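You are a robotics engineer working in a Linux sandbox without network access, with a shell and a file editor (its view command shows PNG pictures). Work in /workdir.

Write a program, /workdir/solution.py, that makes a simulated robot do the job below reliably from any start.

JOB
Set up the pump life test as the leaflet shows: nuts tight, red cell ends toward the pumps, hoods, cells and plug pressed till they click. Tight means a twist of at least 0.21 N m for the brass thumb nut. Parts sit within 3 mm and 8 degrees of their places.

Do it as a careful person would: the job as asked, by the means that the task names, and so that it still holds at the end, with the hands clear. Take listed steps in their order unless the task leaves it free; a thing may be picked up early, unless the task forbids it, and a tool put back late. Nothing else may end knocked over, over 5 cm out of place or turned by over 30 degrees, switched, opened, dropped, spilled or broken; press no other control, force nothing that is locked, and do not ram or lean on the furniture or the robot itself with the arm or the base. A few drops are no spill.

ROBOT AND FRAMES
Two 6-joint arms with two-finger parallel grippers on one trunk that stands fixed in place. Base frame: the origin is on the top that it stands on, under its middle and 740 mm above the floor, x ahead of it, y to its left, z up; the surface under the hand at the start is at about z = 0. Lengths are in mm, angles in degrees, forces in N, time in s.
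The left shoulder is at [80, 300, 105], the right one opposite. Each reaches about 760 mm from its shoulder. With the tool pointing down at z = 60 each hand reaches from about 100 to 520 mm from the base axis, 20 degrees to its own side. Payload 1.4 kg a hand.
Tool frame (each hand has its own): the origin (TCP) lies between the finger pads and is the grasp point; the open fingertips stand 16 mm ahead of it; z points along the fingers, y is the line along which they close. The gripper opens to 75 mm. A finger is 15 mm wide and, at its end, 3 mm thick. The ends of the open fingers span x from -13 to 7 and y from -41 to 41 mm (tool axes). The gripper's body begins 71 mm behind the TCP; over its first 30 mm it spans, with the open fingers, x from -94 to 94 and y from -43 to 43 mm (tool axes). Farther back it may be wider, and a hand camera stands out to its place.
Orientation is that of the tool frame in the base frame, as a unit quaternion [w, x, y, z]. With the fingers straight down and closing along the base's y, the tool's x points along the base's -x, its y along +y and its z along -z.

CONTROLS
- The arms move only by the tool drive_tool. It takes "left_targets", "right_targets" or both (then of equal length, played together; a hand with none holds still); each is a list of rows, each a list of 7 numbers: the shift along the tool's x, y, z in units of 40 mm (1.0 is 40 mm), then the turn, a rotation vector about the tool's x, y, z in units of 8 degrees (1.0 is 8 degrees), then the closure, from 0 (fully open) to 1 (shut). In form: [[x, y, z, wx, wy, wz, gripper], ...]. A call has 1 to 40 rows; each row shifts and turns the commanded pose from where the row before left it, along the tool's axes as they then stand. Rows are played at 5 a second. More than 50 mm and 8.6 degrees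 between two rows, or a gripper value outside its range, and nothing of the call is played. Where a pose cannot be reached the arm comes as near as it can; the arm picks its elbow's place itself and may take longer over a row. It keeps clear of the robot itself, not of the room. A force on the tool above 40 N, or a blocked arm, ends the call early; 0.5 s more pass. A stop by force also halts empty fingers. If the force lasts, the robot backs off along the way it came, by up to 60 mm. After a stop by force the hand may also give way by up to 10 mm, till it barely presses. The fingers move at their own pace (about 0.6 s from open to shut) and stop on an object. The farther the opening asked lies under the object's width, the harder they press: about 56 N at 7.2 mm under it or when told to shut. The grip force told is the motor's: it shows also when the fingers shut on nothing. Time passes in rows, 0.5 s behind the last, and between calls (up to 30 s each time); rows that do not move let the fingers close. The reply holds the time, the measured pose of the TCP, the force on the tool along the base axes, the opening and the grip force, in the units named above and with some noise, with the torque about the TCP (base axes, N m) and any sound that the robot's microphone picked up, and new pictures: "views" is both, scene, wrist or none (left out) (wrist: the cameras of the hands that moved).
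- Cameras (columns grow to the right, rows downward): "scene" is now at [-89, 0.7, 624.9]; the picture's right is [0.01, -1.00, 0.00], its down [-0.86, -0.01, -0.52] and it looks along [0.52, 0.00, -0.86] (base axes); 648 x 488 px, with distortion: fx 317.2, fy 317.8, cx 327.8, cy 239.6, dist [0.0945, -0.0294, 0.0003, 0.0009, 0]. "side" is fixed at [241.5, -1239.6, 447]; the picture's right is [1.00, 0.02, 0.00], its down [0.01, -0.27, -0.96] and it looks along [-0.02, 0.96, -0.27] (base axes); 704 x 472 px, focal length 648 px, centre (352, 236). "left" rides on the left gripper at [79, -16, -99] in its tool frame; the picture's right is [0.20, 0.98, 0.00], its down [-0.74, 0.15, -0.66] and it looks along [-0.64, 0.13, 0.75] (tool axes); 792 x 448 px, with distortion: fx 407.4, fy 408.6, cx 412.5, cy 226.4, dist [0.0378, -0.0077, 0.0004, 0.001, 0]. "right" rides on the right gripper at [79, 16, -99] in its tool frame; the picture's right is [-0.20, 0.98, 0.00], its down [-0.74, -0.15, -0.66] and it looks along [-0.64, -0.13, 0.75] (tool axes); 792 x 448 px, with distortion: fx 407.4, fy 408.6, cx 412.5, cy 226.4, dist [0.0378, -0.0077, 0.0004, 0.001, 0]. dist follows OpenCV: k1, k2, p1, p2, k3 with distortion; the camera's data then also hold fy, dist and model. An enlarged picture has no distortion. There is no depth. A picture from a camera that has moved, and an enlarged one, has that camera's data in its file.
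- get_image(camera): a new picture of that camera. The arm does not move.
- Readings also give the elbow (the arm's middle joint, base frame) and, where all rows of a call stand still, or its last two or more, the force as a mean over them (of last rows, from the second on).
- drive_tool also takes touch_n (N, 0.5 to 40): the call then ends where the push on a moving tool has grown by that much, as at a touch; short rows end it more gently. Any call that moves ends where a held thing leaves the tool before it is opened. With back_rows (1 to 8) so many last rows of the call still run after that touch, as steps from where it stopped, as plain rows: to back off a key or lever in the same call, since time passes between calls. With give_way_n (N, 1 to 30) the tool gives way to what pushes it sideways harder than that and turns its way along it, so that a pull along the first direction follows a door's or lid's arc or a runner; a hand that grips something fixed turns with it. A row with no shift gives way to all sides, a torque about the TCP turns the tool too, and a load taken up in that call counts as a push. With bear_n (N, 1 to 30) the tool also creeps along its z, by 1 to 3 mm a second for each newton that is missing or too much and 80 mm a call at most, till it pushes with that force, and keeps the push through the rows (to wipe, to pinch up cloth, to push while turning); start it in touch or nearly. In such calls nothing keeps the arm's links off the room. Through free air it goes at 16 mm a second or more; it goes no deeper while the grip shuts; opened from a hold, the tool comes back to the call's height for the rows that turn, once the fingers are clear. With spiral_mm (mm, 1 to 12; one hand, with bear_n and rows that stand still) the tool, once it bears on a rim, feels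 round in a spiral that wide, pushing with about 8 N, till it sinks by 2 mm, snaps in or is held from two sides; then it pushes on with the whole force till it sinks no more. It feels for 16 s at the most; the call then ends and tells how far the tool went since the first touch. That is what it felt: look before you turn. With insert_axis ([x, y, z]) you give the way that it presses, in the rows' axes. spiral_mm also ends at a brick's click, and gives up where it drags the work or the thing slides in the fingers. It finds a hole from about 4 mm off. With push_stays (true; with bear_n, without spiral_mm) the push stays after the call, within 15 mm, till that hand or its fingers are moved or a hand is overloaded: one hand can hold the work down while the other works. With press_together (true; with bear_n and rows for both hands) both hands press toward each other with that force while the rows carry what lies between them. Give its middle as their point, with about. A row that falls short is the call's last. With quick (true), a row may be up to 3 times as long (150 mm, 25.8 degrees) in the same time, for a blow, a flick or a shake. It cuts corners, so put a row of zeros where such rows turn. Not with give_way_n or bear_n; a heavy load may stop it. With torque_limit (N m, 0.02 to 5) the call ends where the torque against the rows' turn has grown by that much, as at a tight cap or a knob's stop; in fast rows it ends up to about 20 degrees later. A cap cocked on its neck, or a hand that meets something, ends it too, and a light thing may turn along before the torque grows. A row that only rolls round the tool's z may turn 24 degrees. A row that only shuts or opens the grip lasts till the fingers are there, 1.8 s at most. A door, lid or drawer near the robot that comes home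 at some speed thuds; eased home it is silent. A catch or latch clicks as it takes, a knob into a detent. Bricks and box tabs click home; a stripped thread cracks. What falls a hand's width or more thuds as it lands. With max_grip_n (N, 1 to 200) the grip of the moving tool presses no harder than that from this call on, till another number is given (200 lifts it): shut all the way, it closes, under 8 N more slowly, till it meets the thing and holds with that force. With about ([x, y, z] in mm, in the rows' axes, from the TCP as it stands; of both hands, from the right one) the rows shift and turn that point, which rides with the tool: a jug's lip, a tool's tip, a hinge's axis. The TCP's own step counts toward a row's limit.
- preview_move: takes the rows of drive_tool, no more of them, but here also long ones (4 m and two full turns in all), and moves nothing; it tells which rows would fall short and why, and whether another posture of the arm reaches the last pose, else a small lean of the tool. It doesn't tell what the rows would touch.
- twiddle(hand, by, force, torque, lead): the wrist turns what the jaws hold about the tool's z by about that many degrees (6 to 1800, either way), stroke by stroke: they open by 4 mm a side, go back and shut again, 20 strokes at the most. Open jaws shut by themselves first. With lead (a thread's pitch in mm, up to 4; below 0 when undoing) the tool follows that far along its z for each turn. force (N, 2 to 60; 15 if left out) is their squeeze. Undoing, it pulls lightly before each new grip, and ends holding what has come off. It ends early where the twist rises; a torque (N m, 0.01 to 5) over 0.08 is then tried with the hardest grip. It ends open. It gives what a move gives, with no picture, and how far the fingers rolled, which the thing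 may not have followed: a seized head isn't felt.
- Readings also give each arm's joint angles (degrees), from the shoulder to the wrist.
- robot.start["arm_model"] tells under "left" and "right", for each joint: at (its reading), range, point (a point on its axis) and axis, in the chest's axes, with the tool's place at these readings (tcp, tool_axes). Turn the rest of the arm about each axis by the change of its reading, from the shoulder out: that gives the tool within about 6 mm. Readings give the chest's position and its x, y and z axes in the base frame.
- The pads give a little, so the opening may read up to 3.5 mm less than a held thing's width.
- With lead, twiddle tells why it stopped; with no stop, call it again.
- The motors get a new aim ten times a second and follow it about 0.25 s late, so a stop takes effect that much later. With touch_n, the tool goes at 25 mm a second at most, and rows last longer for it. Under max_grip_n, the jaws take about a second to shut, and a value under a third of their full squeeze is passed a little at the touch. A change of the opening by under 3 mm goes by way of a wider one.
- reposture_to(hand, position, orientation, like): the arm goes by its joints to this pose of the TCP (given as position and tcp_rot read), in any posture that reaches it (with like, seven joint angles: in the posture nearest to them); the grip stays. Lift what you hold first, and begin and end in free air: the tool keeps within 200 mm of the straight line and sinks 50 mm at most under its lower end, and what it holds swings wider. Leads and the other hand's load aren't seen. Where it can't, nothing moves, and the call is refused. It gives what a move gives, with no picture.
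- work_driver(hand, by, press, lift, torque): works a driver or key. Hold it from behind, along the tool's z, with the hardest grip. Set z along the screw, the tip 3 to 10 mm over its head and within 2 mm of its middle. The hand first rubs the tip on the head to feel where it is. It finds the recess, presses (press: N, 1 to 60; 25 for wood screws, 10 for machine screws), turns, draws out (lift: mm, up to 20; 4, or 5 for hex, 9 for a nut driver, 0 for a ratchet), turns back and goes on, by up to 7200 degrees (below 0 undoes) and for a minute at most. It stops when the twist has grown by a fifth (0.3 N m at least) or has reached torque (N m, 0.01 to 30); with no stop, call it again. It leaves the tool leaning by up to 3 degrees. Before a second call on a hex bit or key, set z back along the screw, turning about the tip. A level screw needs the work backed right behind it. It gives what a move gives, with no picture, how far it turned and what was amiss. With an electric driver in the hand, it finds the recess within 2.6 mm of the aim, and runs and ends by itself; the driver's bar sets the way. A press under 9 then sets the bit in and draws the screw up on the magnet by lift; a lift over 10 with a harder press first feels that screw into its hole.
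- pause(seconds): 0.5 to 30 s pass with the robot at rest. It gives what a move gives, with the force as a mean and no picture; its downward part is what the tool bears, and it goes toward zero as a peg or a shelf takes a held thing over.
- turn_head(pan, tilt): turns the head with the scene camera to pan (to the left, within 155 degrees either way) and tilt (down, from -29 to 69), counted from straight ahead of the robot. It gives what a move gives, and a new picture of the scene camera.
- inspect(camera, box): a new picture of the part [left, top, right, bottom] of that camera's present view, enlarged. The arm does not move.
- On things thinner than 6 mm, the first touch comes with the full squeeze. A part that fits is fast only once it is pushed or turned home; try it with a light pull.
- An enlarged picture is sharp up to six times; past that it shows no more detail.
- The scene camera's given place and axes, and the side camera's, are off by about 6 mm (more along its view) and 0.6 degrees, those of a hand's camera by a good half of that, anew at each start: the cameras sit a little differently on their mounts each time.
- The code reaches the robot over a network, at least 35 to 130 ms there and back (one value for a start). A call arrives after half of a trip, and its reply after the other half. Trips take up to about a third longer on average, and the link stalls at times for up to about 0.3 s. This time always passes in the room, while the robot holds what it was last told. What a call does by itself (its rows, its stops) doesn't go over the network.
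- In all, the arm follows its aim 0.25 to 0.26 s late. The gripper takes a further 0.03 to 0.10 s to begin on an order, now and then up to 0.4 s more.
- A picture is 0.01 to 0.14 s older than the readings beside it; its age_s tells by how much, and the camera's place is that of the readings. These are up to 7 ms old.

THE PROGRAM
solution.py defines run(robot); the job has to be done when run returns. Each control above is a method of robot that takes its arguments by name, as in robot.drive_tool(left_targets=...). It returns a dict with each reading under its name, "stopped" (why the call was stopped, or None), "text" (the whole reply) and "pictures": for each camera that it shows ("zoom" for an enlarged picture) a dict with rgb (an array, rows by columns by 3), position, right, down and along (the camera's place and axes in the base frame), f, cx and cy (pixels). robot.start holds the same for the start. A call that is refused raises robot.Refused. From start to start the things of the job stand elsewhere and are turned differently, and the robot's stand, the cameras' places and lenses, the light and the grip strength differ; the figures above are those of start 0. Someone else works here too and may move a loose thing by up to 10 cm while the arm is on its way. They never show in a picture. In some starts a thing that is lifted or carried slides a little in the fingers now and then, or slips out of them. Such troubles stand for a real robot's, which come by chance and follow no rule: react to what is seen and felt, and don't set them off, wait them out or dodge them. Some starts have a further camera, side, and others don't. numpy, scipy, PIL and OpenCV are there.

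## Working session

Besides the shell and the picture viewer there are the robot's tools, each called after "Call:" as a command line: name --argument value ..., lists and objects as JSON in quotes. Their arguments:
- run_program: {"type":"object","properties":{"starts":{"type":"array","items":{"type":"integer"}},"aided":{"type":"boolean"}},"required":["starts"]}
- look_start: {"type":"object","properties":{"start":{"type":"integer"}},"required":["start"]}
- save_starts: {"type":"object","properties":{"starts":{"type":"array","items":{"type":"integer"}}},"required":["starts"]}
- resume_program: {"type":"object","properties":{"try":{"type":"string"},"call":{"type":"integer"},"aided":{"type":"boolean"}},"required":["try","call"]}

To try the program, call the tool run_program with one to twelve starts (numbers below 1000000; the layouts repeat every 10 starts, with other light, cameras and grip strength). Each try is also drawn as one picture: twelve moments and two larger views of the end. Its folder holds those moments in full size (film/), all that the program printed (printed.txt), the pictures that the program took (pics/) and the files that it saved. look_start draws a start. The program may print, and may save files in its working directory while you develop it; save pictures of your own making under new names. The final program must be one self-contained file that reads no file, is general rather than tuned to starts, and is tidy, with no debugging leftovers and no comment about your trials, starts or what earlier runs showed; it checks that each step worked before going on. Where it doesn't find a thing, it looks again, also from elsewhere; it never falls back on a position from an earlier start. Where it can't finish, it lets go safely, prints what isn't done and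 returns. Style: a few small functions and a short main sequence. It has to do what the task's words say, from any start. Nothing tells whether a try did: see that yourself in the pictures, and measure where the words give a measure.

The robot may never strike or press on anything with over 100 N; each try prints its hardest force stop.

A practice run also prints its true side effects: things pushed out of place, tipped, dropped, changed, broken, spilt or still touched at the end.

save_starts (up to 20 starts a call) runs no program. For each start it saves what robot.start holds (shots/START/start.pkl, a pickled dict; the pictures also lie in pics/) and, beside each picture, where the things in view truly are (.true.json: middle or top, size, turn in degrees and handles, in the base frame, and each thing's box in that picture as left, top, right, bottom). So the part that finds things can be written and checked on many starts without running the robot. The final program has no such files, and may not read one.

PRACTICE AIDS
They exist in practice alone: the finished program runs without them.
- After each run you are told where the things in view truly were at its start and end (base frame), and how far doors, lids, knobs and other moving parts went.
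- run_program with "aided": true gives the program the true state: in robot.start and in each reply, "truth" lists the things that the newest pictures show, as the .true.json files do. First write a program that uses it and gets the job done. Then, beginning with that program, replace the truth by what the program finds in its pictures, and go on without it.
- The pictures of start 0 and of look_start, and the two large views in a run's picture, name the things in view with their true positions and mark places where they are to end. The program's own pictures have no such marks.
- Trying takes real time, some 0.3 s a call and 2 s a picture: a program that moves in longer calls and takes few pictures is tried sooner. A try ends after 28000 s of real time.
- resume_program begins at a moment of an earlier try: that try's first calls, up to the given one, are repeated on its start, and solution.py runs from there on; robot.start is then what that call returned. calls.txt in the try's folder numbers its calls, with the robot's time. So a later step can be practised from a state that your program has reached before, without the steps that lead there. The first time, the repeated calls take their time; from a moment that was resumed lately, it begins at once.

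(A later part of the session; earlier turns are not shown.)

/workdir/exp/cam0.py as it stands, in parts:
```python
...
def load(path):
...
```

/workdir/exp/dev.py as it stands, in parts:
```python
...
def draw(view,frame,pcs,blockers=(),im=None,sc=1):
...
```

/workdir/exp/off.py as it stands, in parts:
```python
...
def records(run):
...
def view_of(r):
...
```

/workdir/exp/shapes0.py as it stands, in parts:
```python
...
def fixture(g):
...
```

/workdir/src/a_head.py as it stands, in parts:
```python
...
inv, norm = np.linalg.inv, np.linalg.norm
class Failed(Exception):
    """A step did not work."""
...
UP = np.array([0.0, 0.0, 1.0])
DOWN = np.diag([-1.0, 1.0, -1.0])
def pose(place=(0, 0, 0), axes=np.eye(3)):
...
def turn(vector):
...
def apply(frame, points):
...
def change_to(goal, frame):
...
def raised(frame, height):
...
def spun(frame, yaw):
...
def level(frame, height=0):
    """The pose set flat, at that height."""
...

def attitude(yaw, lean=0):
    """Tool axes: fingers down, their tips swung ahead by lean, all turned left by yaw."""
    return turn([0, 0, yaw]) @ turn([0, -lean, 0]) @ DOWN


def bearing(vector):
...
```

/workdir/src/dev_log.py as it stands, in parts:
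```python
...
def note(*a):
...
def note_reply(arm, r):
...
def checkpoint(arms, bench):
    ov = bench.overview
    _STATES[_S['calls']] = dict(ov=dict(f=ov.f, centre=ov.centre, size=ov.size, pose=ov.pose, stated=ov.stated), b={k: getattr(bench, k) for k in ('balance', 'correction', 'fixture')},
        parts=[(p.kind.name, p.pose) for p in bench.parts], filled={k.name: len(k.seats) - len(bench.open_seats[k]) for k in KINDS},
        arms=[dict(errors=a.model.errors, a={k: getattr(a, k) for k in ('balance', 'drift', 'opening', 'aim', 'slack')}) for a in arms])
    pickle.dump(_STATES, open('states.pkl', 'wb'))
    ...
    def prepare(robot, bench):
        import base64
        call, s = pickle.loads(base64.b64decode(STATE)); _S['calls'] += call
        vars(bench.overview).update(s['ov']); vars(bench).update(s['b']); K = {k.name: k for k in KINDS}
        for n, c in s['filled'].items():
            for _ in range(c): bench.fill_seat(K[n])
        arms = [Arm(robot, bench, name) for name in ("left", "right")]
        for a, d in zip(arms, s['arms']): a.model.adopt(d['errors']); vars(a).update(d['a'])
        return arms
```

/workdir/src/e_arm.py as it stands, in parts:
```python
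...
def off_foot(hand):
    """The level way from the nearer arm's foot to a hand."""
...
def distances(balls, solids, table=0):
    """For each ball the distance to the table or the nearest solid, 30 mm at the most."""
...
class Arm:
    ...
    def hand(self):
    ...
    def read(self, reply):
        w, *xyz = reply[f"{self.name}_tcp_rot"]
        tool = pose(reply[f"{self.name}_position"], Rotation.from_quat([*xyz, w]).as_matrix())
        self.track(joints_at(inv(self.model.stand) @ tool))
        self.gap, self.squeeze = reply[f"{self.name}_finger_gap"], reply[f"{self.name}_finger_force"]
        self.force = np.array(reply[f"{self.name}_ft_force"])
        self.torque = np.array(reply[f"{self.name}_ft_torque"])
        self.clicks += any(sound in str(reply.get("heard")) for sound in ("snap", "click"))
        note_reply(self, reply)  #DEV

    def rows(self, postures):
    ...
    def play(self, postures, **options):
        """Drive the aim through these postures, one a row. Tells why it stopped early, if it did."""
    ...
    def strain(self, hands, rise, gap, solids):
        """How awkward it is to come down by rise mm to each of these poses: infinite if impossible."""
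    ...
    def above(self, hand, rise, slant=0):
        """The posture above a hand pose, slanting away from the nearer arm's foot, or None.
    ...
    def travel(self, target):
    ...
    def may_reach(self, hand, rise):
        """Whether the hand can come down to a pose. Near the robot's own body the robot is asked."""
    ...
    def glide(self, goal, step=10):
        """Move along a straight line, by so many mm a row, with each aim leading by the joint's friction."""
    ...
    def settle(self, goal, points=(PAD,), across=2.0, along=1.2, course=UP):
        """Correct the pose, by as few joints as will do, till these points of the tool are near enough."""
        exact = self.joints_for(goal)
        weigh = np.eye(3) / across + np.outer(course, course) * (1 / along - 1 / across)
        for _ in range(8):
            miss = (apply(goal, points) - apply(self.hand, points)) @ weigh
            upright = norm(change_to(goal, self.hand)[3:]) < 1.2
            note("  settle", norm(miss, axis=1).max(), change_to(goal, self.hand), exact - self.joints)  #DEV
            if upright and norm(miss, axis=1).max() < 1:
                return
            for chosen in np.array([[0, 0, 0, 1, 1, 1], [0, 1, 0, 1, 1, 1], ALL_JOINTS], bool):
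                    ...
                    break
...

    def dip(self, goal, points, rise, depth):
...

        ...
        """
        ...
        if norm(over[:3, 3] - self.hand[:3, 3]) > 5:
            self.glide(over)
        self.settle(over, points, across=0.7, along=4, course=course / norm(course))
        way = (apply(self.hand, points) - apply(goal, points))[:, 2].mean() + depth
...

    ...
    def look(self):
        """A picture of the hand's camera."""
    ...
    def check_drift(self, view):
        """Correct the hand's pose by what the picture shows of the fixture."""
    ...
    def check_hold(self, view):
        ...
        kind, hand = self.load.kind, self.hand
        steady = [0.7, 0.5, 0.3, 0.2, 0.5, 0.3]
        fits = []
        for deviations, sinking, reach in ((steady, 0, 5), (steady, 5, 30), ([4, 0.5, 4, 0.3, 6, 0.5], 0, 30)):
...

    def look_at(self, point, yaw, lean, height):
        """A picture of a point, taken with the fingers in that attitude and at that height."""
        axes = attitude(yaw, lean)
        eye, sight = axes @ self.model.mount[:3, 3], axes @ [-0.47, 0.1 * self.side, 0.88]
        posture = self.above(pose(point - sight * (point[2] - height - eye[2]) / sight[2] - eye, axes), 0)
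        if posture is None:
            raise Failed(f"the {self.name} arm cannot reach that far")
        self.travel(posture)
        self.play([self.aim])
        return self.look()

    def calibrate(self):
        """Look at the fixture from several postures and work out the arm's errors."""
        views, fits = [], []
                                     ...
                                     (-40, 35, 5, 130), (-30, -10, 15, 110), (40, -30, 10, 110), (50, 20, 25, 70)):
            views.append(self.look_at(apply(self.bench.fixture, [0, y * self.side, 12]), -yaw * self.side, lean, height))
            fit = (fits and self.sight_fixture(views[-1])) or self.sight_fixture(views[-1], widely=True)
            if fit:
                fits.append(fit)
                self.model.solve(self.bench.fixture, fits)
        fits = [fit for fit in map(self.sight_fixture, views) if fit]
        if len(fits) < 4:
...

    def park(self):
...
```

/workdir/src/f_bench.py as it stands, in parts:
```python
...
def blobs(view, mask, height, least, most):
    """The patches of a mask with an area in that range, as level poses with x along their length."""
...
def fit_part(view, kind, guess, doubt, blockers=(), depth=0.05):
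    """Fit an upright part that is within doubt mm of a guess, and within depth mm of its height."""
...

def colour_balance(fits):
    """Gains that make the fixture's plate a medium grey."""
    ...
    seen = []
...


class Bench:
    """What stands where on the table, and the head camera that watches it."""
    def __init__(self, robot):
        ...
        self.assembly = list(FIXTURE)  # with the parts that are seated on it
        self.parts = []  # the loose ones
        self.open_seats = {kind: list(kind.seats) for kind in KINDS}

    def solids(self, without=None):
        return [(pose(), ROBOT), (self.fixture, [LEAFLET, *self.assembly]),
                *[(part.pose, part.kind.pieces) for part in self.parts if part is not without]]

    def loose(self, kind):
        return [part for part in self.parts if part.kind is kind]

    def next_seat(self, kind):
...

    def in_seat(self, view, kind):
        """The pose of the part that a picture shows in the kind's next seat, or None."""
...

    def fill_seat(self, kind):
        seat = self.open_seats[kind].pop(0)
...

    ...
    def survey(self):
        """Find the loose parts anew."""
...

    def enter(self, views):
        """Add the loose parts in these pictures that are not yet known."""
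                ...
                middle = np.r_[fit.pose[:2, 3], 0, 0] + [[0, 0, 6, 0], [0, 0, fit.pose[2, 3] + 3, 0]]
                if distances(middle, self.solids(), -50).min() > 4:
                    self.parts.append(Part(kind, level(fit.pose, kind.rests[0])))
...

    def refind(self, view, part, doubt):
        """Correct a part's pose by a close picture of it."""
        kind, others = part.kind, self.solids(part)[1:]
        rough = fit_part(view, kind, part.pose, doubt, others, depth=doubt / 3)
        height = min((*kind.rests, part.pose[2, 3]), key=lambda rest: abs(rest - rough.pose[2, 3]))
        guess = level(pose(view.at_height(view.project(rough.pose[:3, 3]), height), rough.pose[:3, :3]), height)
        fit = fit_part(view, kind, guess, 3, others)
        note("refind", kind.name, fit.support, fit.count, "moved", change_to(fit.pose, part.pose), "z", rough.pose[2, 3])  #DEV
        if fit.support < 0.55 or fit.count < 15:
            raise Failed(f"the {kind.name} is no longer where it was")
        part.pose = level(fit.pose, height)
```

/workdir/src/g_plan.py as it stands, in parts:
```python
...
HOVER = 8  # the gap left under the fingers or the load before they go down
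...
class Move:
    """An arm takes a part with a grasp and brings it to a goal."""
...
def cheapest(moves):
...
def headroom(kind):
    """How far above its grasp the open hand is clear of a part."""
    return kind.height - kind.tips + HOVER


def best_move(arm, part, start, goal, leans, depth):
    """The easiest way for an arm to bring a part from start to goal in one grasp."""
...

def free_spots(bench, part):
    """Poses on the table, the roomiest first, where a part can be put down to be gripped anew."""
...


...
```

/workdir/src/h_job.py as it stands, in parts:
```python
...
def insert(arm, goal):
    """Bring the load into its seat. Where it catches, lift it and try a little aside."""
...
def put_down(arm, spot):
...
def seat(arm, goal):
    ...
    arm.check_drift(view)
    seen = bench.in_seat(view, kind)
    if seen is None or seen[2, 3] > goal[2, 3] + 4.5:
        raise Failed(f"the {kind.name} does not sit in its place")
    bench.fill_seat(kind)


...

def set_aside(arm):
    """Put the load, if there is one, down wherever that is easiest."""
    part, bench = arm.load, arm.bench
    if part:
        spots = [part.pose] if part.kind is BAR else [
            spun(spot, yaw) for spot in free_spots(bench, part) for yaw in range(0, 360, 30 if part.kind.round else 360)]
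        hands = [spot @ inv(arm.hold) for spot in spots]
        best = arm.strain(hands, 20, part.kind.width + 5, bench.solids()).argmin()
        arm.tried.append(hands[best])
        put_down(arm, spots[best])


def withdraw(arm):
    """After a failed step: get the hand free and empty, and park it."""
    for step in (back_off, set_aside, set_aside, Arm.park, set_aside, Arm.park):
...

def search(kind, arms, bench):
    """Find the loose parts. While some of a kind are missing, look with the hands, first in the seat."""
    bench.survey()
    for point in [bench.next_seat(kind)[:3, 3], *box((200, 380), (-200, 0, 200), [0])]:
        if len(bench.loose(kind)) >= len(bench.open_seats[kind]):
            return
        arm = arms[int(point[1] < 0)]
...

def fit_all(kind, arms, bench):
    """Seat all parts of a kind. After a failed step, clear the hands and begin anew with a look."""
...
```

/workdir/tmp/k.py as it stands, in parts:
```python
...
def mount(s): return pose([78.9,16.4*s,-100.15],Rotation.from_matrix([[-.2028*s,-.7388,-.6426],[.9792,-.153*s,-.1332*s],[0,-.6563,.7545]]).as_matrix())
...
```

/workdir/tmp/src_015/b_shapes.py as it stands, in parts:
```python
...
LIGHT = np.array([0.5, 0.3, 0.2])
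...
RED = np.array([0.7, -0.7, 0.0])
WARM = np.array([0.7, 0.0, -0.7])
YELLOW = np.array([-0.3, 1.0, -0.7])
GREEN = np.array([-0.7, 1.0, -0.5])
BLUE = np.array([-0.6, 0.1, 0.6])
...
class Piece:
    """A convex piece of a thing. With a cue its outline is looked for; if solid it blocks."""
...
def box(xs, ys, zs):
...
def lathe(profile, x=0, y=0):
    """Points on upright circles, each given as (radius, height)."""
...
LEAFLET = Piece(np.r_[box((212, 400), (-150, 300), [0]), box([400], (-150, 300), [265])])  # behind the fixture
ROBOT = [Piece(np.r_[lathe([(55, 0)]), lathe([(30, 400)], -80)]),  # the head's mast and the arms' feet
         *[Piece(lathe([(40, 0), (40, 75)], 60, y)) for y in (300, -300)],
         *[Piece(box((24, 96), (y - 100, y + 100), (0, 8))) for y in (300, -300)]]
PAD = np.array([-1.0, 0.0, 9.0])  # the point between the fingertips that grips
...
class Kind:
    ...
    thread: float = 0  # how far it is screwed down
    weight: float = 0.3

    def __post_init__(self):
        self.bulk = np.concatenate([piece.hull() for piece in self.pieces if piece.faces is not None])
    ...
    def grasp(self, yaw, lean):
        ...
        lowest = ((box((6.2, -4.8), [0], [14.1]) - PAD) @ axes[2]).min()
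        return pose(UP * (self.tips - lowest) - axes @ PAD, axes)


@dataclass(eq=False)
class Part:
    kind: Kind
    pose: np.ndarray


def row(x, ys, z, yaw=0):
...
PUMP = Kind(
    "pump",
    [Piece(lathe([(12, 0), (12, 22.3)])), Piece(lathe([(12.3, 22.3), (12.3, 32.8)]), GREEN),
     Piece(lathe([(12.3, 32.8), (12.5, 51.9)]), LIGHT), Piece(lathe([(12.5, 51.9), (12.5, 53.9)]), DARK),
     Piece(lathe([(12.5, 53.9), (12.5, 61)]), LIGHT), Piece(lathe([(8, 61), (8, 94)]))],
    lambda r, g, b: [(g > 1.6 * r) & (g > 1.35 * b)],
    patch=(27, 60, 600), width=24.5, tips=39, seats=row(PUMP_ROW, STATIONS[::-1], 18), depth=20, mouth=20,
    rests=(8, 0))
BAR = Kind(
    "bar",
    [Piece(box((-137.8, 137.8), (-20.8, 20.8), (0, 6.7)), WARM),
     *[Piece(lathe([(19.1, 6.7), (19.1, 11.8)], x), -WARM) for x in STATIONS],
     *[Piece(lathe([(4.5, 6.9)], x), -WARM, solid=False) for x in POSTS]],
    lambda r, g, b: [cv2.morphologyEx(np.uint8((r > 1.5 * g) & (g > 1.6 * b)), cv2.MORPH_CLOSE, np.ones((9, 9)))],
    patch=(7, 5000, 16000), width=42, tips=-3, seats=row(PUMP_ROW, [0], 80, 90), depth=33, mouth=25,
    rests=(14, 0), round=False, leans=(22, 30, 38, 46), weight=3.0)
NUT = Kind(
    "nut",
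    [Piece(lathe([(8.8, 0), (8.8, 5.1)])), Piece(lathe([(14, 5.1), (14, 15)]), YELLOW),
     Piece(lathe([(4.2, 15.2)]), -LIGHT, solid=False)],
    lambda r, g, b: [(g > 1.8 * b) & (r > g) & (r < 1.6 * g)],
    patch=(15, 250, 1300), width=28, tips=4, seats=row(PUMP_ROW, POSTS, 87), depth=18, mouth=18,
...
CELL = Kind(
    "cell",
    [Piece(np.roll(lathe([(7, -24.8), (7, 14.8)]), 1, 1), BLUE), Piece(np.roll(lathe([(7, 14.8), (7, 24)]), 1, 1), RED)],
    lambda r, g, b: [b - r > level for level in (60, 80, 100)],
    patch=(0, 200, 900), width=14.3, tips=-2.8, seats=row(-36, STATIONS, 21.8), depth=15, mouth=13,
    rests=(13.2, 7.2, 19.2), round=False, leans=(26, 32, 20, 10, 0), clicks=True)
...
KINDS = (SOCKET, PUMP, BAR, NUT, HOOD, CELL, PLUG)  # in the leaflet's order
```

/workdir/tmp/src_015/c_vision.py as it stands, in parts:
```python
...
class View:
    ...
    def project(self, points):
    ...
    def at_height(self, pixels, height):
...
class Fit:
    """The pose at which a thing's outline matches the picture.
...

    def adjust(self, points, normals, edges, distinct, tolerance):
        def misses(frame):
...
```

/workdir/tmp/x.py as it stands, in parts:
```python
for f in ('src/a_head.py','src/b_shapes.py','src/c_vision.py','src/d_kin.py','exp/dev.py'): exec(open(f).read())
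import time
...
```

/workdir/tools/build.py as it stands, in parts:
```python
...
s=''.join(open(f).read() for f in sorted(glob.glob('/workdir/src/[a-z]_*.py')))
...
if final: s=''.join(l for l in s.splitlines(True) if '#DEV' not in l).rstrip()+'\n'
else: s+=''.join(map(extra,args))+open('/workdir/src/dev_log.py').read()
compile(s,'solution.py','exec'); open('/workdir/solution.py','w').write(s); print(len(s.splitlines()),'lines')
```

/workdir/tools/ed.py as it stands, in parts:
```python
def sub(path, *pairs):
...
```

View /workdir/tmp/a.png

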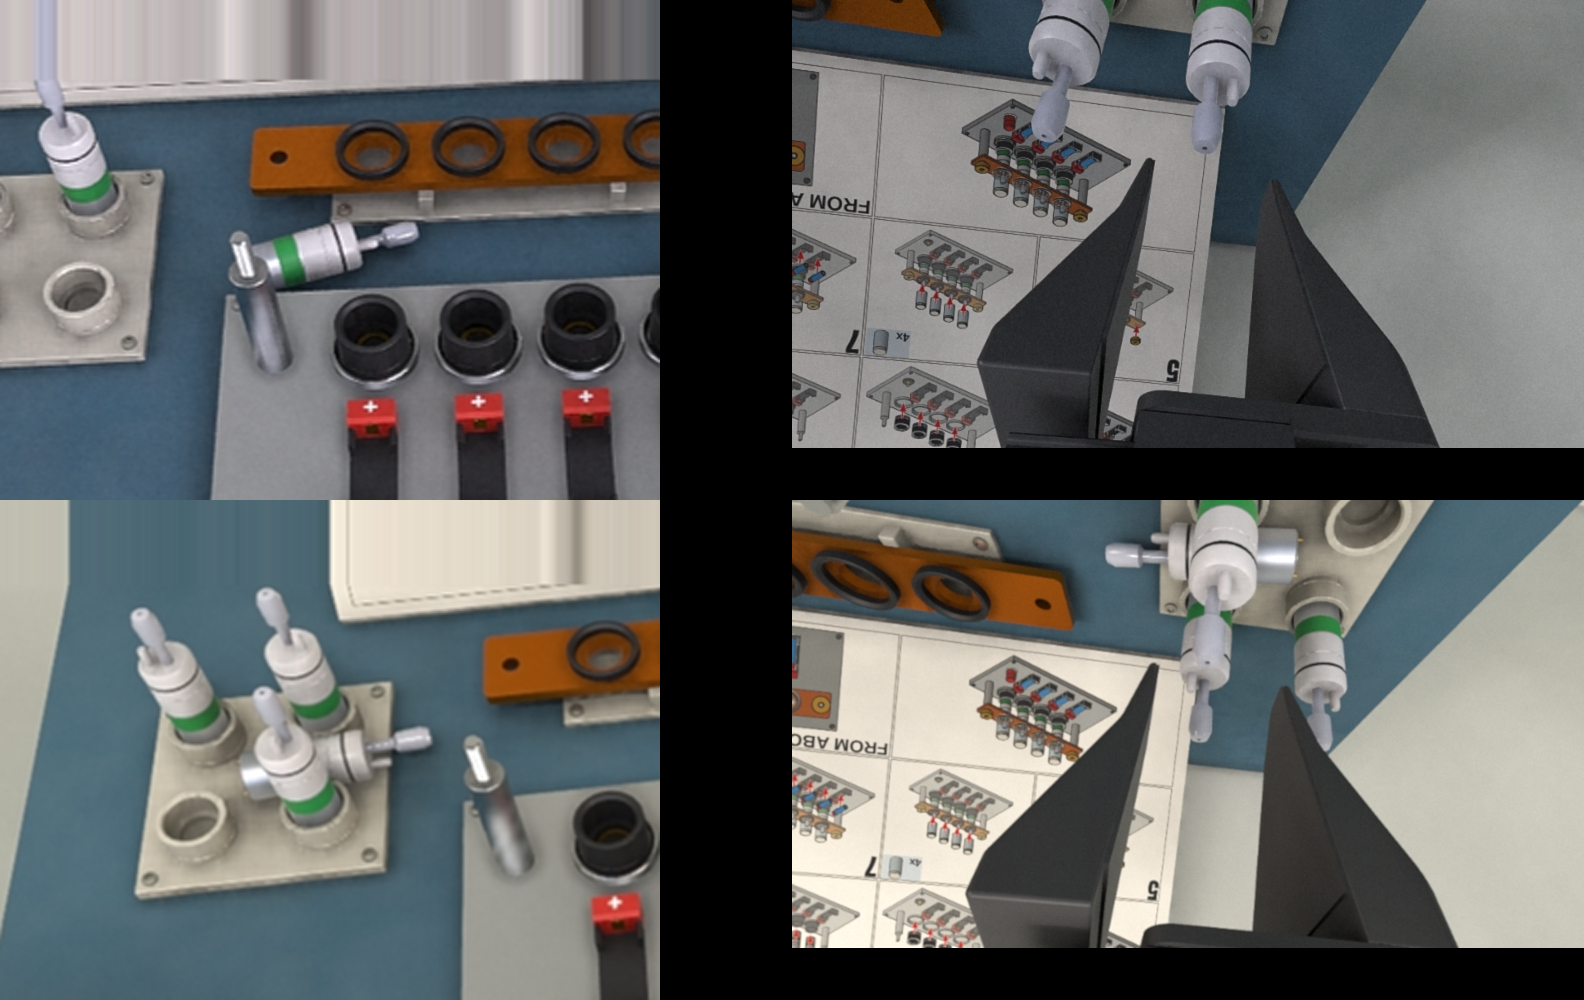

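```bash
cd /workdir && cat > exp/tune1.py <<'E'
exec(open('/workdir/exp/off.py').read())
import re,collections
K={k.name:k for k in KINDS}
def events(run,pat):
    R={r['call']:r for r in records(run) if 'file' in r}
    for l in open(run+'/log.txt'):
        m=re.match(r'\[(\d+) \S+ \S+\] '+pat,l)
        if m and int(m[1]) in R: yield R[int(m[1])],l
def bench_of(r):
    class Rb: start=pickle.load(open('shots/0/start.pkl','rb'))
    b=Bench(Rb); b.fixture=r['fixture']
    for k in KINDS:
        for _ in range(len(k.seats)-r['seats'][k.name]): b.fill_seat(k)
    b.parts=[Part(K[n],p) for n,p in r['parts']]; return b
E
cat > exp/tune2.py <<'E'
exec(open('/workdir/exp/tune1.py').read())
runs=[r for r in sorted(glob.glob('runs/017*')) if r[-1] not in '02']
seat=[(view_of(r),bench_of(r)) for run in runs for r,l in list(events(run,'SEATED nut'))[:2]]
absent=[(view_of(r),bench_of(r)) for run in runs for r,l in events(run,'SEATED bar')]
held=[view_of(r) for run in runs for r,l in list(events(run,'hold nut'))[-2:]]
loose=[(view_of(r),p) for run in runs for r in records(run)[3:4] for n,p in records(run)[6]['parts'] if n=='nut']
for cue,top,hole in (((-.3,1,-.7),0,1),((-.6,1.2,-.7),0,1),((-.9,1.5,-.9),0,1),((-.8,1.5,-.9),0,1),((-.8,1.5,-.9),0,0),((-.8,1.5,-.9),1,0),((-.8,1.5,-.9),0,2)):
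    P=NUT.pieces=[Piece(lathe([(8.8,0),(8.8,5.1)])),Piece(lathe([(14,5.1),(14,15)]),None if top else np.array(cue))]+[Piece(lathe([(14,15.1)]),np.array(cue),False)]*top+[Piece(lathe([(4.2,15.2)]),-LIGHT if hole==1 else -np.array(cue),False)]*(hole>0)
    F=[fit_part(v,NUT,b.next_seat(NUT),1,b.solids()[1:],depth=5) for v,b in seat]
    A=[fit_part(v,NUT,b.fixture@s,1,b.solids()[1:],depth=5).support for v,b in absent for s in NUT.seats]
    H=[Fit(v,v.hand@v.rec['hold'],P,[.7,.7,.3,.3,.3,.3],5).support for v in held]
    L=[fit_part(v,NUT,p,5).support for v,p in loose]
    q=lambda x:np.percentile(x,[0,50,100])
    print(cue,top,hole,'seat',q([f.support for f in F]),'z',q([f.pose[2,3]-87 for f in F]),'absent',q(A)[2:],'held',q(H),'loose',q(L))
print('cells')
E=[(view_of(r),bench_of(r),l) for run in runs for r,l in events(run,'hold cell')]
for name,P in dict(old=CELL.pieces,cap=CELL.pieces+[Piece(np.roll(lathe([(7,24),(7,24.8)]),1,1),BLUE)],capnone=CELL.pieces+[Piece(np.roll(lathe([(7.2,24),(7.2,25)]),1,1))],
      capred=CELL.pieces+[Piece(np.roll(lathe([(7.2,24),(7.2,25)]),1,1),np.array([-.7,.2,.5]))]).items():
    out=collections.defaultdict(list)
    for v,b,l in E:
        ax=np.kron(np.eye(2),v.hand[:3,:3])*[4,.5,4,.3,.5,.5]; f=Fit(v,v.hand@v.rec['hold'],P,ax@ax.T,20)
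        out[v.rec['hold'][0,0]>0].append(np.r_[f.support,change_to(inv(v.hand)@f.pose,v.rec['hold'])[[0,2]]])
    print(name,*[(bool(k),len(x),np.mean(x,0),np.std(x,0)) for k,x in out.items()])
E
python3 exp/tune2.py | sed 's/array//g'; python3 - <<'E'
exec(open('/workdir/exp/tune1.py').read())
ims=[]
r=[r for r in records('runs/017_start225') if r['call']==815][0]; v=view_of(r); b=bench_of(r); p=min(b.loose(CELL),key=lambda p:abs(p.pose[1,3]+243)); T=pose([-1.2,0,0])@p.pose
ims.append(cv2.getRectSubPix(draw(v,T,CELL.pieces,sc=3),(400,420),tuple(v.project(T[:3,3])*3)))
r=[r for r in records('runs/017_start220') if r['call']>293 and r['name']=='zoom'][0]; v=view_of(r); F=r['fixture']; im=None
for x in (80,140):
  for y in (220,280): im=draw(v,F@pose([x,y,0]),[Piece(lathe([(17,6),(17,22)]),LIGHT),Piece(box((-30,30),(-30,30),(0,6)),LIGHT)],im=im,sc=3)
im=draw(v,F@pose([160,0,0]),[Piece(box((-28,28),(-95,95),(0,6)),LIGHT)]+[Piece(box((-22,22),(y-4,y+4),(6,14)),LIGHT) for y in (50,-50)],im=im,sc=3)
ims.append(cv2.getRectSubPix(im,(900,420),tuple(v.project(apply(F,[115,170,10]))*3)))
cv2.imwrite('tmp/a.png',np.hstack(ims))
E
```

```text
(-0.3, 1, -0.7) 0 1 seat [0.28 0.43 0.48] z [-1.95  0.04  0.92] absent [0.24] held [0.33 0.51 1.  ] loose [0.87 0.9  1.  ]
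(-0.6, 1.2, -0.7) 0 1 seat [0.46 0.53 0.6 ] z [-2.34 -0.58  0.49] absent [0.33] held [0.35 0.6  0.96] loose [0.9  0.96 1.  ]
(-0.9, 1.5, -0.9) 0 1 seat [0.43 0.54 0.62] z [-2.94 -0.89  0.2 ] absent [0.42] held [0.48 0.67 0.88] loose [0.54 0.62 0.89]
(-0.8, 1.5, -0.9) 0 1 seat [0.45 0.56 0.62] z [-2.72 -0.83  0.24] absent [0.41] held [0.44 0.68 0.95] loose [0.81 0.95 1.  ]
(-0.8, 1.5, -0.9) 0 0 seat [0.5  0.61 0.67] z [-2.75 -0.85  0.27] absent [0.44] held [0.6  0.82 0.99] loose [0.56 0.82 1.  ]
(-0.8, 1.5, -0.9) 1 0 seat [0.74 0.87 0.98] z [-2.47 -0.85  0.14] absent [0.48] held [0.47 0.64 0.92] loose [0.57 0.62 0.68]
(-0.8, 1.5, -0.9) 0 2 seat [0.56 0.65 0.7 ] z [-2.4  -0.85  0.25] absent [0.41] held [0.61 0.85 0.96] loose [0.62 0.9  1.  ]
cells
old (False, 30, ([ 0.91,  0.59, -1.16]), ([0.03, 0.44, 0.62])) (True, 13, ([ 0.48,  0.13, -0.93]), ([0.09, 2.93, 4.2 ]))
cap (False, 30, ([ 0.8 ,  0.59, -1.16]), ([0.02, 0.44, 0.63])) (True, 13, ([ 0.45, -1.1 ,  1.04]), ([0.03, 0.45, 0.79]))
capnone (False, 30, ([ 0.91,  0.59, -1.16]), ([0.03, 0.44, 0.62])) (True, 13, ([ 0.63,  1.84, -3.16]), ([0.05, 0.49, 0.55]))
capred (False, 30, ([ 0.79,  0.59, -1.16]), ([0.02, 0.43, 0.62])) (True, 13, ([ 0.43, -2.11,  2.35]), ([0.02, 0.43, 0.82]))
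```

View /workdir/tmp/a.png

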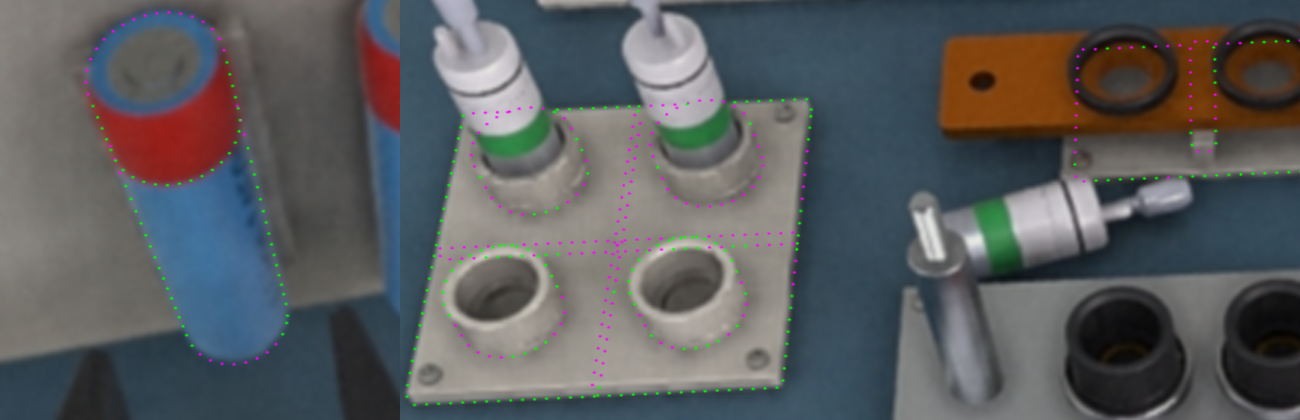

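```bash
cd /workdir && sed -i 's/^for cue,top,hole in .*/for cue,top,hole in (((-.7,1.4,-.85),0,2),((-.75,1.5,-.9),0,2),((-.7,1.5,-.9),0,2)):/; s/^for name,P in dict(old.*/for name,P in {r:CELL.pieces+[Piece(np.roll(lathe([(r,24.1)]),1,1),BLUE,False)] for r in (6.4,6.6,6.8,7)}.items():/; /capred=/d' exp/tune2.py && python3 exp/tune2.py | sed 's/array//g'; grep -E "travel|FAILED|MOVE|SEATED" runs/017_start220/log.txt | awk '/slipped/{f=1} f' | sed -n '1,18p' | cut -c1-120; grep -h -B40 "hold pump 1" runs/017*/log.txt | grep MOVE
```

```text
(-0.7, 1.4, -0.85) 0 2 seat [0.58 0.64 0.7 ] z [-2.15 -0.65  0.38] absent [0.4] held [0.65 0.84 0.93] loose [0.69 0.97 1.  ]
(-0.75, 1.5, -0.9) 0 2 seat [0.58 0.66 0.71] z [-2.23 -0.71  0.32] absent [0.4] held [0.66 0.84 0.95] loose [0.72 0.97 1.  ]
(-0.7, 1.5, -0.9) 0 2 seat [0.58 0.67 0.72] z [-2.03 -0.61  0.34] absent [0.37] held [0.6  0.82 0.95] loose [0.84 0.94 1.  ]
cells
6.4 (False, 30, ([ 0.91,  0.59, -1.16]), ([0.03, 0.44, 0.62])) (True, 13, ([ 0.6 ,  1.95, -3.26]), ([0.04, 0.45, 0.53]))
6.6 (False, 30, ([ 0.91,  0.59, -1.16]), ([0.03, 0.44, 0.62])) (True, 13, ([ 0.49,  1.53, -2.73]), ([0.03, 0.46, 0.59]))
6.8 (False, 30, ([ 0.84,  0.59, -1.16]), ([0.03, 0.44, 0.62])) (True, 13, ([ 0.45,  0.99, -1.96]), ([0.03, 0.45, 0.61]))
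7 (False, 30, ([ 0.8 ,  0.59, -1.15]), ([0.02, 0.44, 0.63])) (True, 13, ([ 0.41,  0.44, -1.17]), ([0.02, 0.43, 0.66]))
[292 439s 371r] FAILED a part slipped out of the fingers ['fit_all', 'carry_out', 'seat', 'insert', 'line_up', 'reach', 
[296 445s 373r] travel [ 95. -20.  15.  -8.   0.   0.] rows 23 spare [16. 30. 30.]
[301 452s 382r] travel [ 43.93  25.92 -25.17  -3.61   0.47  -0.64] rows 21 spare [16. 30. 30.]
[304 461s 386r] SEATED pump 0.05 [-0.08  0.07 -0.45 -0.   -0.   -0.  ] 4.79
[304 461s 388r] travel [-95. -20.  15.  -8.   0.   0.] rows 21 spare [16. 30. 30.]
[306 468s 390r] travel [ 37.44 -25.95  27.12  -3.65   0.41  -3.36] rows 20 spare [14.34 30.   28.34]
[309 474s 394r] travel [-95. -20.  15.  -8.   0.   0.] rows 20 spare [14.34 28.34 30.  ]
[311 481s 397r] travel [-66.25  10.55  -4.36  -6.58  -0.61   6.86] rows 22 spare [16. 30. 30.]
[314 487s 401r] travel [ 95. -20.  15.  -8.   0.   0.] rows 22 spare [16. 30. 30.]
[316 495s 404r] travel [-38.7  -25.36  26.76  -3.31  -0.45   8.51] rows 19 spare [11.64 30.   25.64]
[319 500s 407r] travel [ 95. -20.  15.  -8.   0.   0.] rows 19 spare [11.64 25.64 30.  ]
[321 508s 410r] travel [18.98 13.6  -7.44 -4.69  0.18 -1.5 ] rows 17 spare [16. 30. 30.]
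[324 512s 414r] travel [-95. -20.  15.  -8.   0.   0.] rows 17 spare [16. 30. 30.]
[326 519s 416r] travel [-44.12  31.69 -34.23  -3.83  -0.46   6.68] rows 22 spare [16. 30. 30.]
[329 525s 420r] travel [ 95. -20.  15.  -8.   0.   0.] rows 22 spare [16. 30. 30.]
[331 533s 424r] travel [-18.9   11.77  -5.3   -6.45  -0.28   7.18] rows 16 spare [16. 30. 30.]
[334 538s 427r] travel [ 95. -20.  15.  -8.   0.   0.] rows 16 spare [16. 30. 30.]
[336 544s 431r] MOVE pump left True 1.71 [449.86 277.18   8.  ] [348.14 -27.48  18.  ] lean 22.0
[219 331s 311r] MOVE pump left True 1.35 [382.5  208.88   8.  ] [344.14 -36.41  18.  ] lean 22.0
```

```bash
cd /workdir && cp -r src tmp/src_017; python3 - <<'E'
import sys; sys.path.insert(0,'tools')
from ed import sub
sub('a_head.py','def attitude(','''def tilt_of(frame):
    return np.degrees(np.arctan2(norm(frame[:2, 2]), frame[2, 2]))


def attitude(''')
sub('b_shapes.py',
'YELLOW = np.array([-0.3, 1.0, -0.7])','YELLOW = np.array([-0.7, 1.5, -0.9])',
'Piece(lathe([(4.2, 15.2)]), -LIGHT, solid=False)','Piece(lathe([(4.2, 15.2)]), -YELLOW, solid=False)',
'''    [Piece(np.roll(lathe([(7, -24.8), (7, 14.8)]), 1, 1), BLUE), Piece(np.roll(lathe([(7, 14.8), (7, 24)]), 1, 1), RED)],
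''','''    [Piece(np.roll(lathe(profile), 1, 1), cue, solid=len(profile) > 1) for profile, cue in (
        ([(7.1, -24.9), (7.1, 14.9)], BLUE), ([(7.1, 14.9), (7.1, 24.2)], RED),
        ([(6.7, 24.4)], BLUE), ([(4.9, 24.4)], -BLUE))],
''',
'''    weight: float = 0.3
''','''    weight: float = 0.3
    tray: tuple = ()  # what it stands in at first
''',
'''    rests=(8, 0))''','''    rests=(8, 0), tray=(Piece(box((-30, 30), (-30, 30), (0, 6))), Piece(lathe([(17, 6), (17, 23)]))))''',
'''leans=(22, 30, 38, 46), weight=3.0)''','''leans=(22, 30, 38, 46), weight=3.0,
    tray=(Piece(box((-28, 28), (-100, 100), (0, 6))),
          *[Piece(box((-24, 24), (y - 4, y + 4), (6, 14))) for y in (50, -50)]))''',
'''        return pose(UP * (self.tips - lowest) - axes @ PAD, axes)
''','''        return pose(UP * (self.tips - lowest) - axes @ PAD, axes)

    def resting(self, axes, spot):
        """The pose with these axes in which it touches the table, its middle over a spot."""
        bulk = self.bulk @ axes.T
        return pose([*(spot[:2] - bulk.mean(0)[:2]), -bulk[:, 2].min()], axes)
''',
'''    kind: Kind
    pose: np.ndarray
''','''    kind: Kind
    pose: np.ndarray
    stray: bool = False  # it does not stand as usual, but as it fell
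''')
sub('c_vision.py','''    def adjust(self''','''    def spread(self):
        """The covariance of the pose found, with that of the camera's place."""
        return inv(self.certainty + self.prior) + np.eye(6) * 0.1

    def adjust(self''')
sub('e_arm.py','''        note_reply(self, reply)  #DEV
''','''        if self.load:
            self.bench.last_held = self.hand[:3, 3] * [1, 1, 0]
        note_reply(self, reply)  #DEV
''',
'''        for _ in range(8):
            miss =''','''        for attempt in range(8):
            if attempt > 1 and norm(goal[:3, 3] - self.hand[:3, 3]) > 7:
                break
            miss =''',
'''            self.glide(over)
''','''            self.settle(raised(over, self.hand[2, 3] - over[2, 3]), points, across=1.5, along=5)
            self.glide(over)
            if self.hand[2, 3] > over[2, 3] + 7:
                return goal[2, 3] - self.hand[2, 3]
''',
'''        steady = [0.7, 0.5, 0.3, 0.2, 0.5, 0.3]
''','''        steady = [1.5, 0.5, 1.5, 1.5, 3, 1.5] if self.load.stray else [0.7, 0.5, 0.3, 0.2, 0.5, 0.3]
''')
sub('f_bench.py',
'def colour_balance','''def stray_sightings(view, kind, solids):
    """Fits of parts of a kind that lie anyhow among the known solids."""
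    height, least, most = kind.patch
    if kind.round:
        attitudes = [np.eye(3), DOWN, *[turn(UP * yaw) @ turn([0, 90, 0]) for yaw in range(0, 360, 30)]]
    else:
        attitudes = [turn(UP * yaw) @ turn([0, dip, 0]) for yaw in (0, 180) for dip in (-15, 0, 15)]
    fits, seen = [], []
    for mask, floor in itertools.product(kind.masks(*cv2.split(view.rgb)), (25, 60, 105)):
        for blob in blobs(view, mask, floor, least / 3, most * 1.5):
            place = blob[:3, 3]
            support = distances(np.array([[*place, 10]]), solids)[0]
            if -11 < support < 25 and all(norm(place - other) > 8 for other in seen):
                seen.append(place)
                reach = 16 * view.f / norm(view.pose[:3, 3] - place)
                guesses = [raised(blob, -8) @ pose(axes=axes) @ pose(-UP * height) for axes in attitudes]
                fits += [Fit(view, guess, kind.pieces, [12, 12, 8, 10, 10, 12], reach, solids) for guess in guesses]
    return [fit for fit in fits if fit.support > 0.5 and fit.count > 25 and lies_free(kind, fit.pose, solids)]


def lies_free(kind, frame, solids):
    """Whether a part at that pose would rest on the table or the solids without being sunk in them."""
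    points = apply(frame, kind.bulk)
    return abs(distances(np.c_[points, np.zeros(len(points))], solids).min()) < 11


def colour_balance''',
'''        self.parts = []  # the loose ones
''','''        self.parts = []  # the loose ones
        self.trays = []
        self.last_held = None  # the place over which a hand last had a part
''',
'''    def solids(self, without=None):
        return [(pose(), ROBOT), (self.fixture, [LEAFLET, *self.assembly]),
''','''    def solids(self, without=None):
        return [(pose(), ROBOT), *self.trays, *self.things(without)]

    def things(self, without=None):
        return [(self.fixture, [LEAFLET, *self.assembly]),
''',
('    def in_seat(self','    def fill_seat'),'''    def fit_in_seat(self, view, kind):
        fit = fit_part(view, kind, self.next_seat(kind), 1, self.things(), depth=5)
        note("SEATED", kind.name, fit.support, change_to(fit.pose, self.next_seat(kind)), fit.count)  #DEV
        return fit

''',
'if distances(middle, self.solids(), -50).min() > 4:','if distances(middle, [(pose(), ROBOT), *self.things()], -50).min() > 4:',
'''    def enter(self''','''    def note_trays(self):
        """Remember the trays under the parts, which stand square to the fixture."""
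        self.trays = [(pose(level(part.pose)[:3, 3], self.fixture[:3, :3]), part.kind.tray)
                      for part in self.parts if part.kind.tray]

    def enter(self''',
('    def refind(self',None),'''    def refind(self, view, part, doubt):
        """Correct a part's pose by a close picture of it."""
        kind, others = part.kind, self.things(part)
        if part.stray:
            fit = Fit(view, part.pose, kind.pieces, [1.5, 1.5, 0.5, 1, 1, 2], 15, others + self.trays)
        else:
            ray = part.pose[:3, 3] - self.overview.pose[:3, 3]
            axes = np.c_[np.diag([1, 1, 0.3, 0.05, 0.05, 3]), np.r_[ray / norm(ray) * doubt, 0, 0, 0]]
            rough = Fit(view, part.pose, kind.pieces, axes @ axes.T, 2.7 * doubt, others).pose
            height = min(kind.rests, key=lambda rest: abs(rest - rough[2, 3]))
            guess = level(pose(view.at_height(view.project(rough[:3, 3]), height), rough[:3, :3]), height)
            fit = fit_part(view, kind, guess, 3, others)
        note("refind", kind.name, fit.support, fit.count, "moved", change_to(fit.pose, part.pose), "z", (fit.pose if part.stray else rough)[2, 3])  #DEV
        if fit.support < (0.35 if part.stray else 0.5) or fit.count < 15:
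            raise Failed(f"the {kind.name} is no longer where it was")
        part.pose = fit.pose


''')
sub('g_plan.py',
'''    return kind.height - kind.tips + HOVER''','''    return kind.height - kind.tips + HOVER''',
('def free_spots',None),'''def free_spots(bench, part, radius=35):
    """Places on the table, the roomiest first, where a part can be put down to be gripped anew."""
    grid = box(range(120, 330, 15), range(-300, 301, 15), [8])
    room = distances(np.c_[grid, np.full(len(grid), radius)], bench.solids(part), -100)
    spots = []
    for index in np.argsort(norm(grid - [220, 0, 0], axis=1) / 30 - room):
        if room[index] > 0 and all(norm(grid[index] - spot) > 90 for spot in spots):
            spots.append(grid[index])
    return spots[:6]


def rests_for(kind, grasp, spots, tilt):
    """The poses on these spots in which a part, held with that grasp, has that tilt."""
    axis = grasp[2, :3]
    upright = np.degrees(np.arctan2(-axis[0], -axis[2]))
    return [kind.resting(attitude(yaw, upright - np.copysign(tilt, upright)) @ grasp[:3, :3].T, spot)
            for spot in spots for yaw in range(-180, 180, 30)]


def usual_move(arms, parts):
    """The easiest move of an upright part to its seat, else to a spot from which it can get there."""
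    bench, kind = arms[0].bench, parts[0].kind

    def to_seat(part, start):
        leans = kind.leans[:1] if kind.thread else kind.leans
        return cheapest(best_move(arm, part, start, bench.next_seat(kind), leans, kind.depth) for arm in arms)

    best = cheapest(to_seat(part, part.pose) for part in parts)
    if best.cost < 5 or kind is BAR:
        return best
    for part in parts:
        for spot, yaw in itertools.product(free_spots(bench, part), range(0, 360, 360 if kind.round else 30)):
            rest = kind.resting(turn(UP * yaw), spot)
            onward = to_seat(part, rest).cost + 1
            if onward < best.cost:
                move = cheapest(best_move(arm, part, part.pose, rest, kind.leans, 10) for arm in arms)
                best = cheapest([best, replace(move, cost=move.cost + onward, final=False)])
    return best


def turning_moves(arm, part, start, tilt):
    """All moves by which an arm can bring a toppled part from start to rest at that tilt."""
    kind, bench = part.kind, arm.bench
    solids, spots = bench.solids(part), free_spots(bench, part, max(35, kind.height * 0.7))
    yaws = bearing(start[:3, 2]) + np.arange(0, 360, 30 if tilt_of(start) > 165 else 180)
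    hands = [pose(apply(start, UP * along) - attitude(yaw, lean) @ PAD, attitude(yaw, lean))
             for yaw in yaws for lean in (0, 15, -15, 30, -30, 38, 46, -36) for along in np.arange(kind.tips + 5, 5, -12)]
    grasps = [inv(start) @ hand for hand in hands]
    grasps = [grasp for grasp in grasps if abs(180 - tilt_of(grasp) - tilt) < 62]
    taking = arm.strain([start @ grasp for grasp in grasps], headroom(kind), kind.width + 8, solids)
    seats = [] if tilt or kind.thread else [spun(bench.next_seat(kind), yaw) for yaw in range(0, 360, 15)]
    for index in taking.argsort()[:min(8, np.isfinite(taking).sum())]:
        grasp = grasps[index]
        for goals, depth, final in ((seats, kind.depth, True), (rests_for(kind, grasp, spots, tilt), 10, False)):
            leaving = arm.strain([goal @ grasp for goal in goals], depth + HOVER, kind.width + 5, solids)
            yield from (Move(taking[index] + cost + 5 * (not final), arm, part, grasp, goal, final)
                        for goal, cost in zip(goals, leaving) if cost < np.inf)


def righting_move(arms, part, start, tilts=(0, 12, 90, 102, 180)):
    """The move that sets a toppled part up, else lays it so that further moves can."""
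    for index, tilt in enumerate(tilts):
        moves = sorted((move for arm in arms for move in turning_moves(arm, part, start, tilt)),
                       key=lambda move: move.cost)
        for move in moves[:25]:
            if (move.arm.may_reach(start @ move.grasp, headroom(part.kind))
                    and move.arm.may_reach(move.goal @ move.grasp, 10 + HOVER)
                    and (tilt < 45 or righting_move(arms, part, move.goal, tilts[:index // 2 * 2]).arm)):
                return move
    return Move(np.inf)


def next_move(arms, bench, kind):
    """The best move with a loose part of a kind. Fallen ones go first, unless they are hard to get at."""
    parts = bench.loose(kind)
    if not parts:
        raise Failed(f"no loose {kind.name} was found")
    best = cheapest(righting_move(arms, part, part.pose) if kind.round and tilt_of(part.pose) > 25
                    else usual_move(arms, [part]) for part in parts if part.stray)
    waiting = [part for part in parts if not part.stray]
    if waiting and best.cost > 15:
        best = cheapest([best, usual_move(arms, waiting)])
    if not best.arm:
        raise Failed(f"no {kind.name} can be gripped")
    return best


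''')
sub('h_job.py',
'''    seen = bench.in_seat(view, kind)
    if seen is None or seen[2, 3] > goal[2, 3] + 4.5:
''','''    fit = bench.fit_in_seat(view, kind)
    if fit.support < 0.3 or fit.pose[2, 3] > goal[2, 3] + 4.5:
''',
('def set_aside','def withdraw'),'''def set_aside(arm):
    """Put the load, if there is one, down wherever that is easiest."""
    part, bench = arm.load, arm.bench
    if not part:
        return
    grasp = inv(arm.hold)
    tilt = 90 if tilt_of(grasp) < 118 else 0
    rests = [part.pose] if part.kind is BAR else rests_for(part.kind, grasp, free_spots(bench, part), tilt)
    best = rests[arm.strain([rest @ grasp for rest in rests], 20, part.kind.width + 5, bench.solids()).argmin()]
    arm.tried.append(best @ grasp)
    put_down(arm, best)


''',
('def search(','def fit_all'),'''def look_round(arms, point, turns):
    """Pictures of a point by the nearer hand, from as many of these directions as it can manage."""
    arm, other = arms[::1 if point[1] > 0 else -1]
    if norm(off_foot(pose(point))) < 170:
        arm, other = other, arm
    other.park()
    for yaw in turns:
        with contextlib.suppress(Failed):
            view = arm.look_at(point, bearing(point - arm.model.foot[:3, 3]) + yaw, 0, point[2] + 70)
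            arm.check_drift(view)
            yield view


def examine(arms, kind, fit):
    """Look at what may be a fallen part from both sides. Gives the part if it is one."""
    solids, looks = arms[0].bench.solids()[1:], 0
    for view in look_round(arms, apply(fit.pose, kind.bulk).mean(0), (-55, 55, 0)):
        again = Fit(view, fit.pose, kind.pieces, fit.spread(), 30, solids)
        note("examine", again.support, again.count, again.pose[:3, 3], again.pose[:3, 2], change_to(again.pose, fit.pose))  #DEV
        if again.support > 0.45 and again.count > 25:
            fit, looks = again, looks + 1
    if looks < 2:
        return None
    if kind is CELL:
        return Part(kind, fit.pose @ pose(axes=turn([-bearing(fit.pose[2, :0:-1]), 0, 0])), True)
    return Part(kind, fit.pose, True)


def search(kind, arms, bench):
    """Find the loose parts. While some of a kind are missing, look with the hands, first in the seat."""
    bench.survey()
    places = [bench.next_seat(kind)[:3, 3], bench.last_held, *box((190, 370), (-220, 0, 220), [0])]
    for point, yaw in itertools.product([place for place in places if place is not None], (-40, 40)):
        if len(bench.loose(kind)) >= len(bench.open_seats[kind]):
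            break
        for view in look_round(arms, point, [yaw]):
            if point[2] and (seated := bench.fit_in_seat(view, kind)).support > 0.48:
                bench.parts.append(Part(kind, seated.pose, True))
                continue
            fits = stray_sightings(view, kind, bench.solids()[1:])
            note("stray", point, [(round(float(f.support), 2), int(f.count), f.pose[:3, 3].round(), f.pose[:3, 2]) for f in sorted(fits, key=lambda fit: -fit.support * fit.count)[:2]])  #DEV
            part = fits and examine(arms, kind, max(fits, key=lambda fit: fit.support * fit.count))
            if part:
                bench.parts.append(part)
    for arm in arms:
        arm.park()


''',
'''    bench.survey()
    for arm in arms:
        arm.calibrate()''','''    bench.survey()
    bench.note_trays()
    for arm in arms:
        arm.calibrate()''')
sub('e_arm.py',('    def look_at(self','    def calibrate'),'''    def look_at(self, point, yaw, lean, height):
        """A picture of a point, taken with the fingers in that attitude, at that height or as low as is safe."""
        axes = attitude(yaw, lean)
        eye, sight = axes @ self.model.mount[:3, 3], axes @ [-0.47, 0.1 * self.side, 0.88]
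        for z in np.arange(height, height + 140, 20):
            posture = self.above(pose(point - sight * (point[2] - z - eye[2]) / sight[2] - eye, axes), 0)
            if posture is not None and self.room([posture], self.opening, self.bench.solids()).min() > 10:
                self.travel(posture)
                self.play([self.aim])
                return self.look()
        raise Failed(f"the {self.name} hand cannot look there")

''',
'''            views.append(self.look_at(apply(self.bench.fixture, [0, y * self.side, 12]), -yaw * self.side, lean, height))
''','''            try:
                views.append(self.look_at(apply(self.bench.fixture, [0, y * self.side, 12]),
                                          -yaw * self.side, lean, height))
            except Failed:
                continue
''')
sub('dev_log.py',"b={k: getattr(bench, k) for k in ('balance', 'correction', 'fixture')},","b={k: getattr(bench, k) for k in ('balance', 'correction', 'fixture', 'last_held')}, trays=[(p, len(t)) for p, t in bench.trays],",
"        for n, c in s['filled'].items():","""        bench.trays = [(p, PUMP.tray if n == 2 else BAR.tray) for p, n in s.get('trays', [(bench.fixture @ pose([160, 0, 0]), 3)] + [(bench.fixture @ pose([x, y, 0]), 2) for x in (80, 140) for y in (220, 280)])]
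        for n, c in s['filled'].items():""")
E
python3 tools/build.py
sed -i 's/^for cue,top,hole in .*/for cue,top,hole in ():/; s/^for name,P in {r.*/for name,P in {0:CELL.pieces}.items():/' exp/tune2.py && python3 exp/tune2.py | sed 's/array//g'; python3 - <<'E'
exec(open('/workdir/exp/off.py').read())
R=records('runs/017_start220'); print([(r['call'],r.get('n')) for r in R if r['name']=='left'][20:36], len(R), len(glob.glob('runs/017_start220/pics/*.png')))
E
sed -n '303,305p' runs/017_start220/calls.txt; ls runs/017_start220/pics | grep png | tr '\n' ' ' | cut -c900-1300
```

```text
1681 lines
cells
0 (False, 30, ([ 0.9 , -0.07, -0.15]), ([0.03, 0.44, 0.63])) (True, 13, ([ 0.57, -0.83,  1.31]), ([0.02, 0.54, 0.88]))
[(139, 166), (143, 171), (146, 174), (155, 184), (168, 199), (175, 207), (183, 215), (194, 227), (201, 235), (209, 244), (219, 255), (226, 263), (234, 271), (242, 280), (250, 289), (255, 294)] 168 172
303 460.6 s drive_tool
304 460.6 s get_image
305 466.4 s drive_tool
eft.png 309_left.png 320_left.png 323_zoom.png 324_zoom.png 325_zoom.png 329_left.png 342_zoom.png 343_zoom.png 344_zoom.png 347_right.png 352_right.png 358_left.png 363_left.png 369_right.png 374_left.png 380_left.png 385_left.png 395_left.png 405_left.png 408_zoom.png 409_zoom.png 410_zoom.png 414_left.png 419_right.png 424_left.png 430_left.png 435_right.png 440_left.png 446_left.png 451_left.pn
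```

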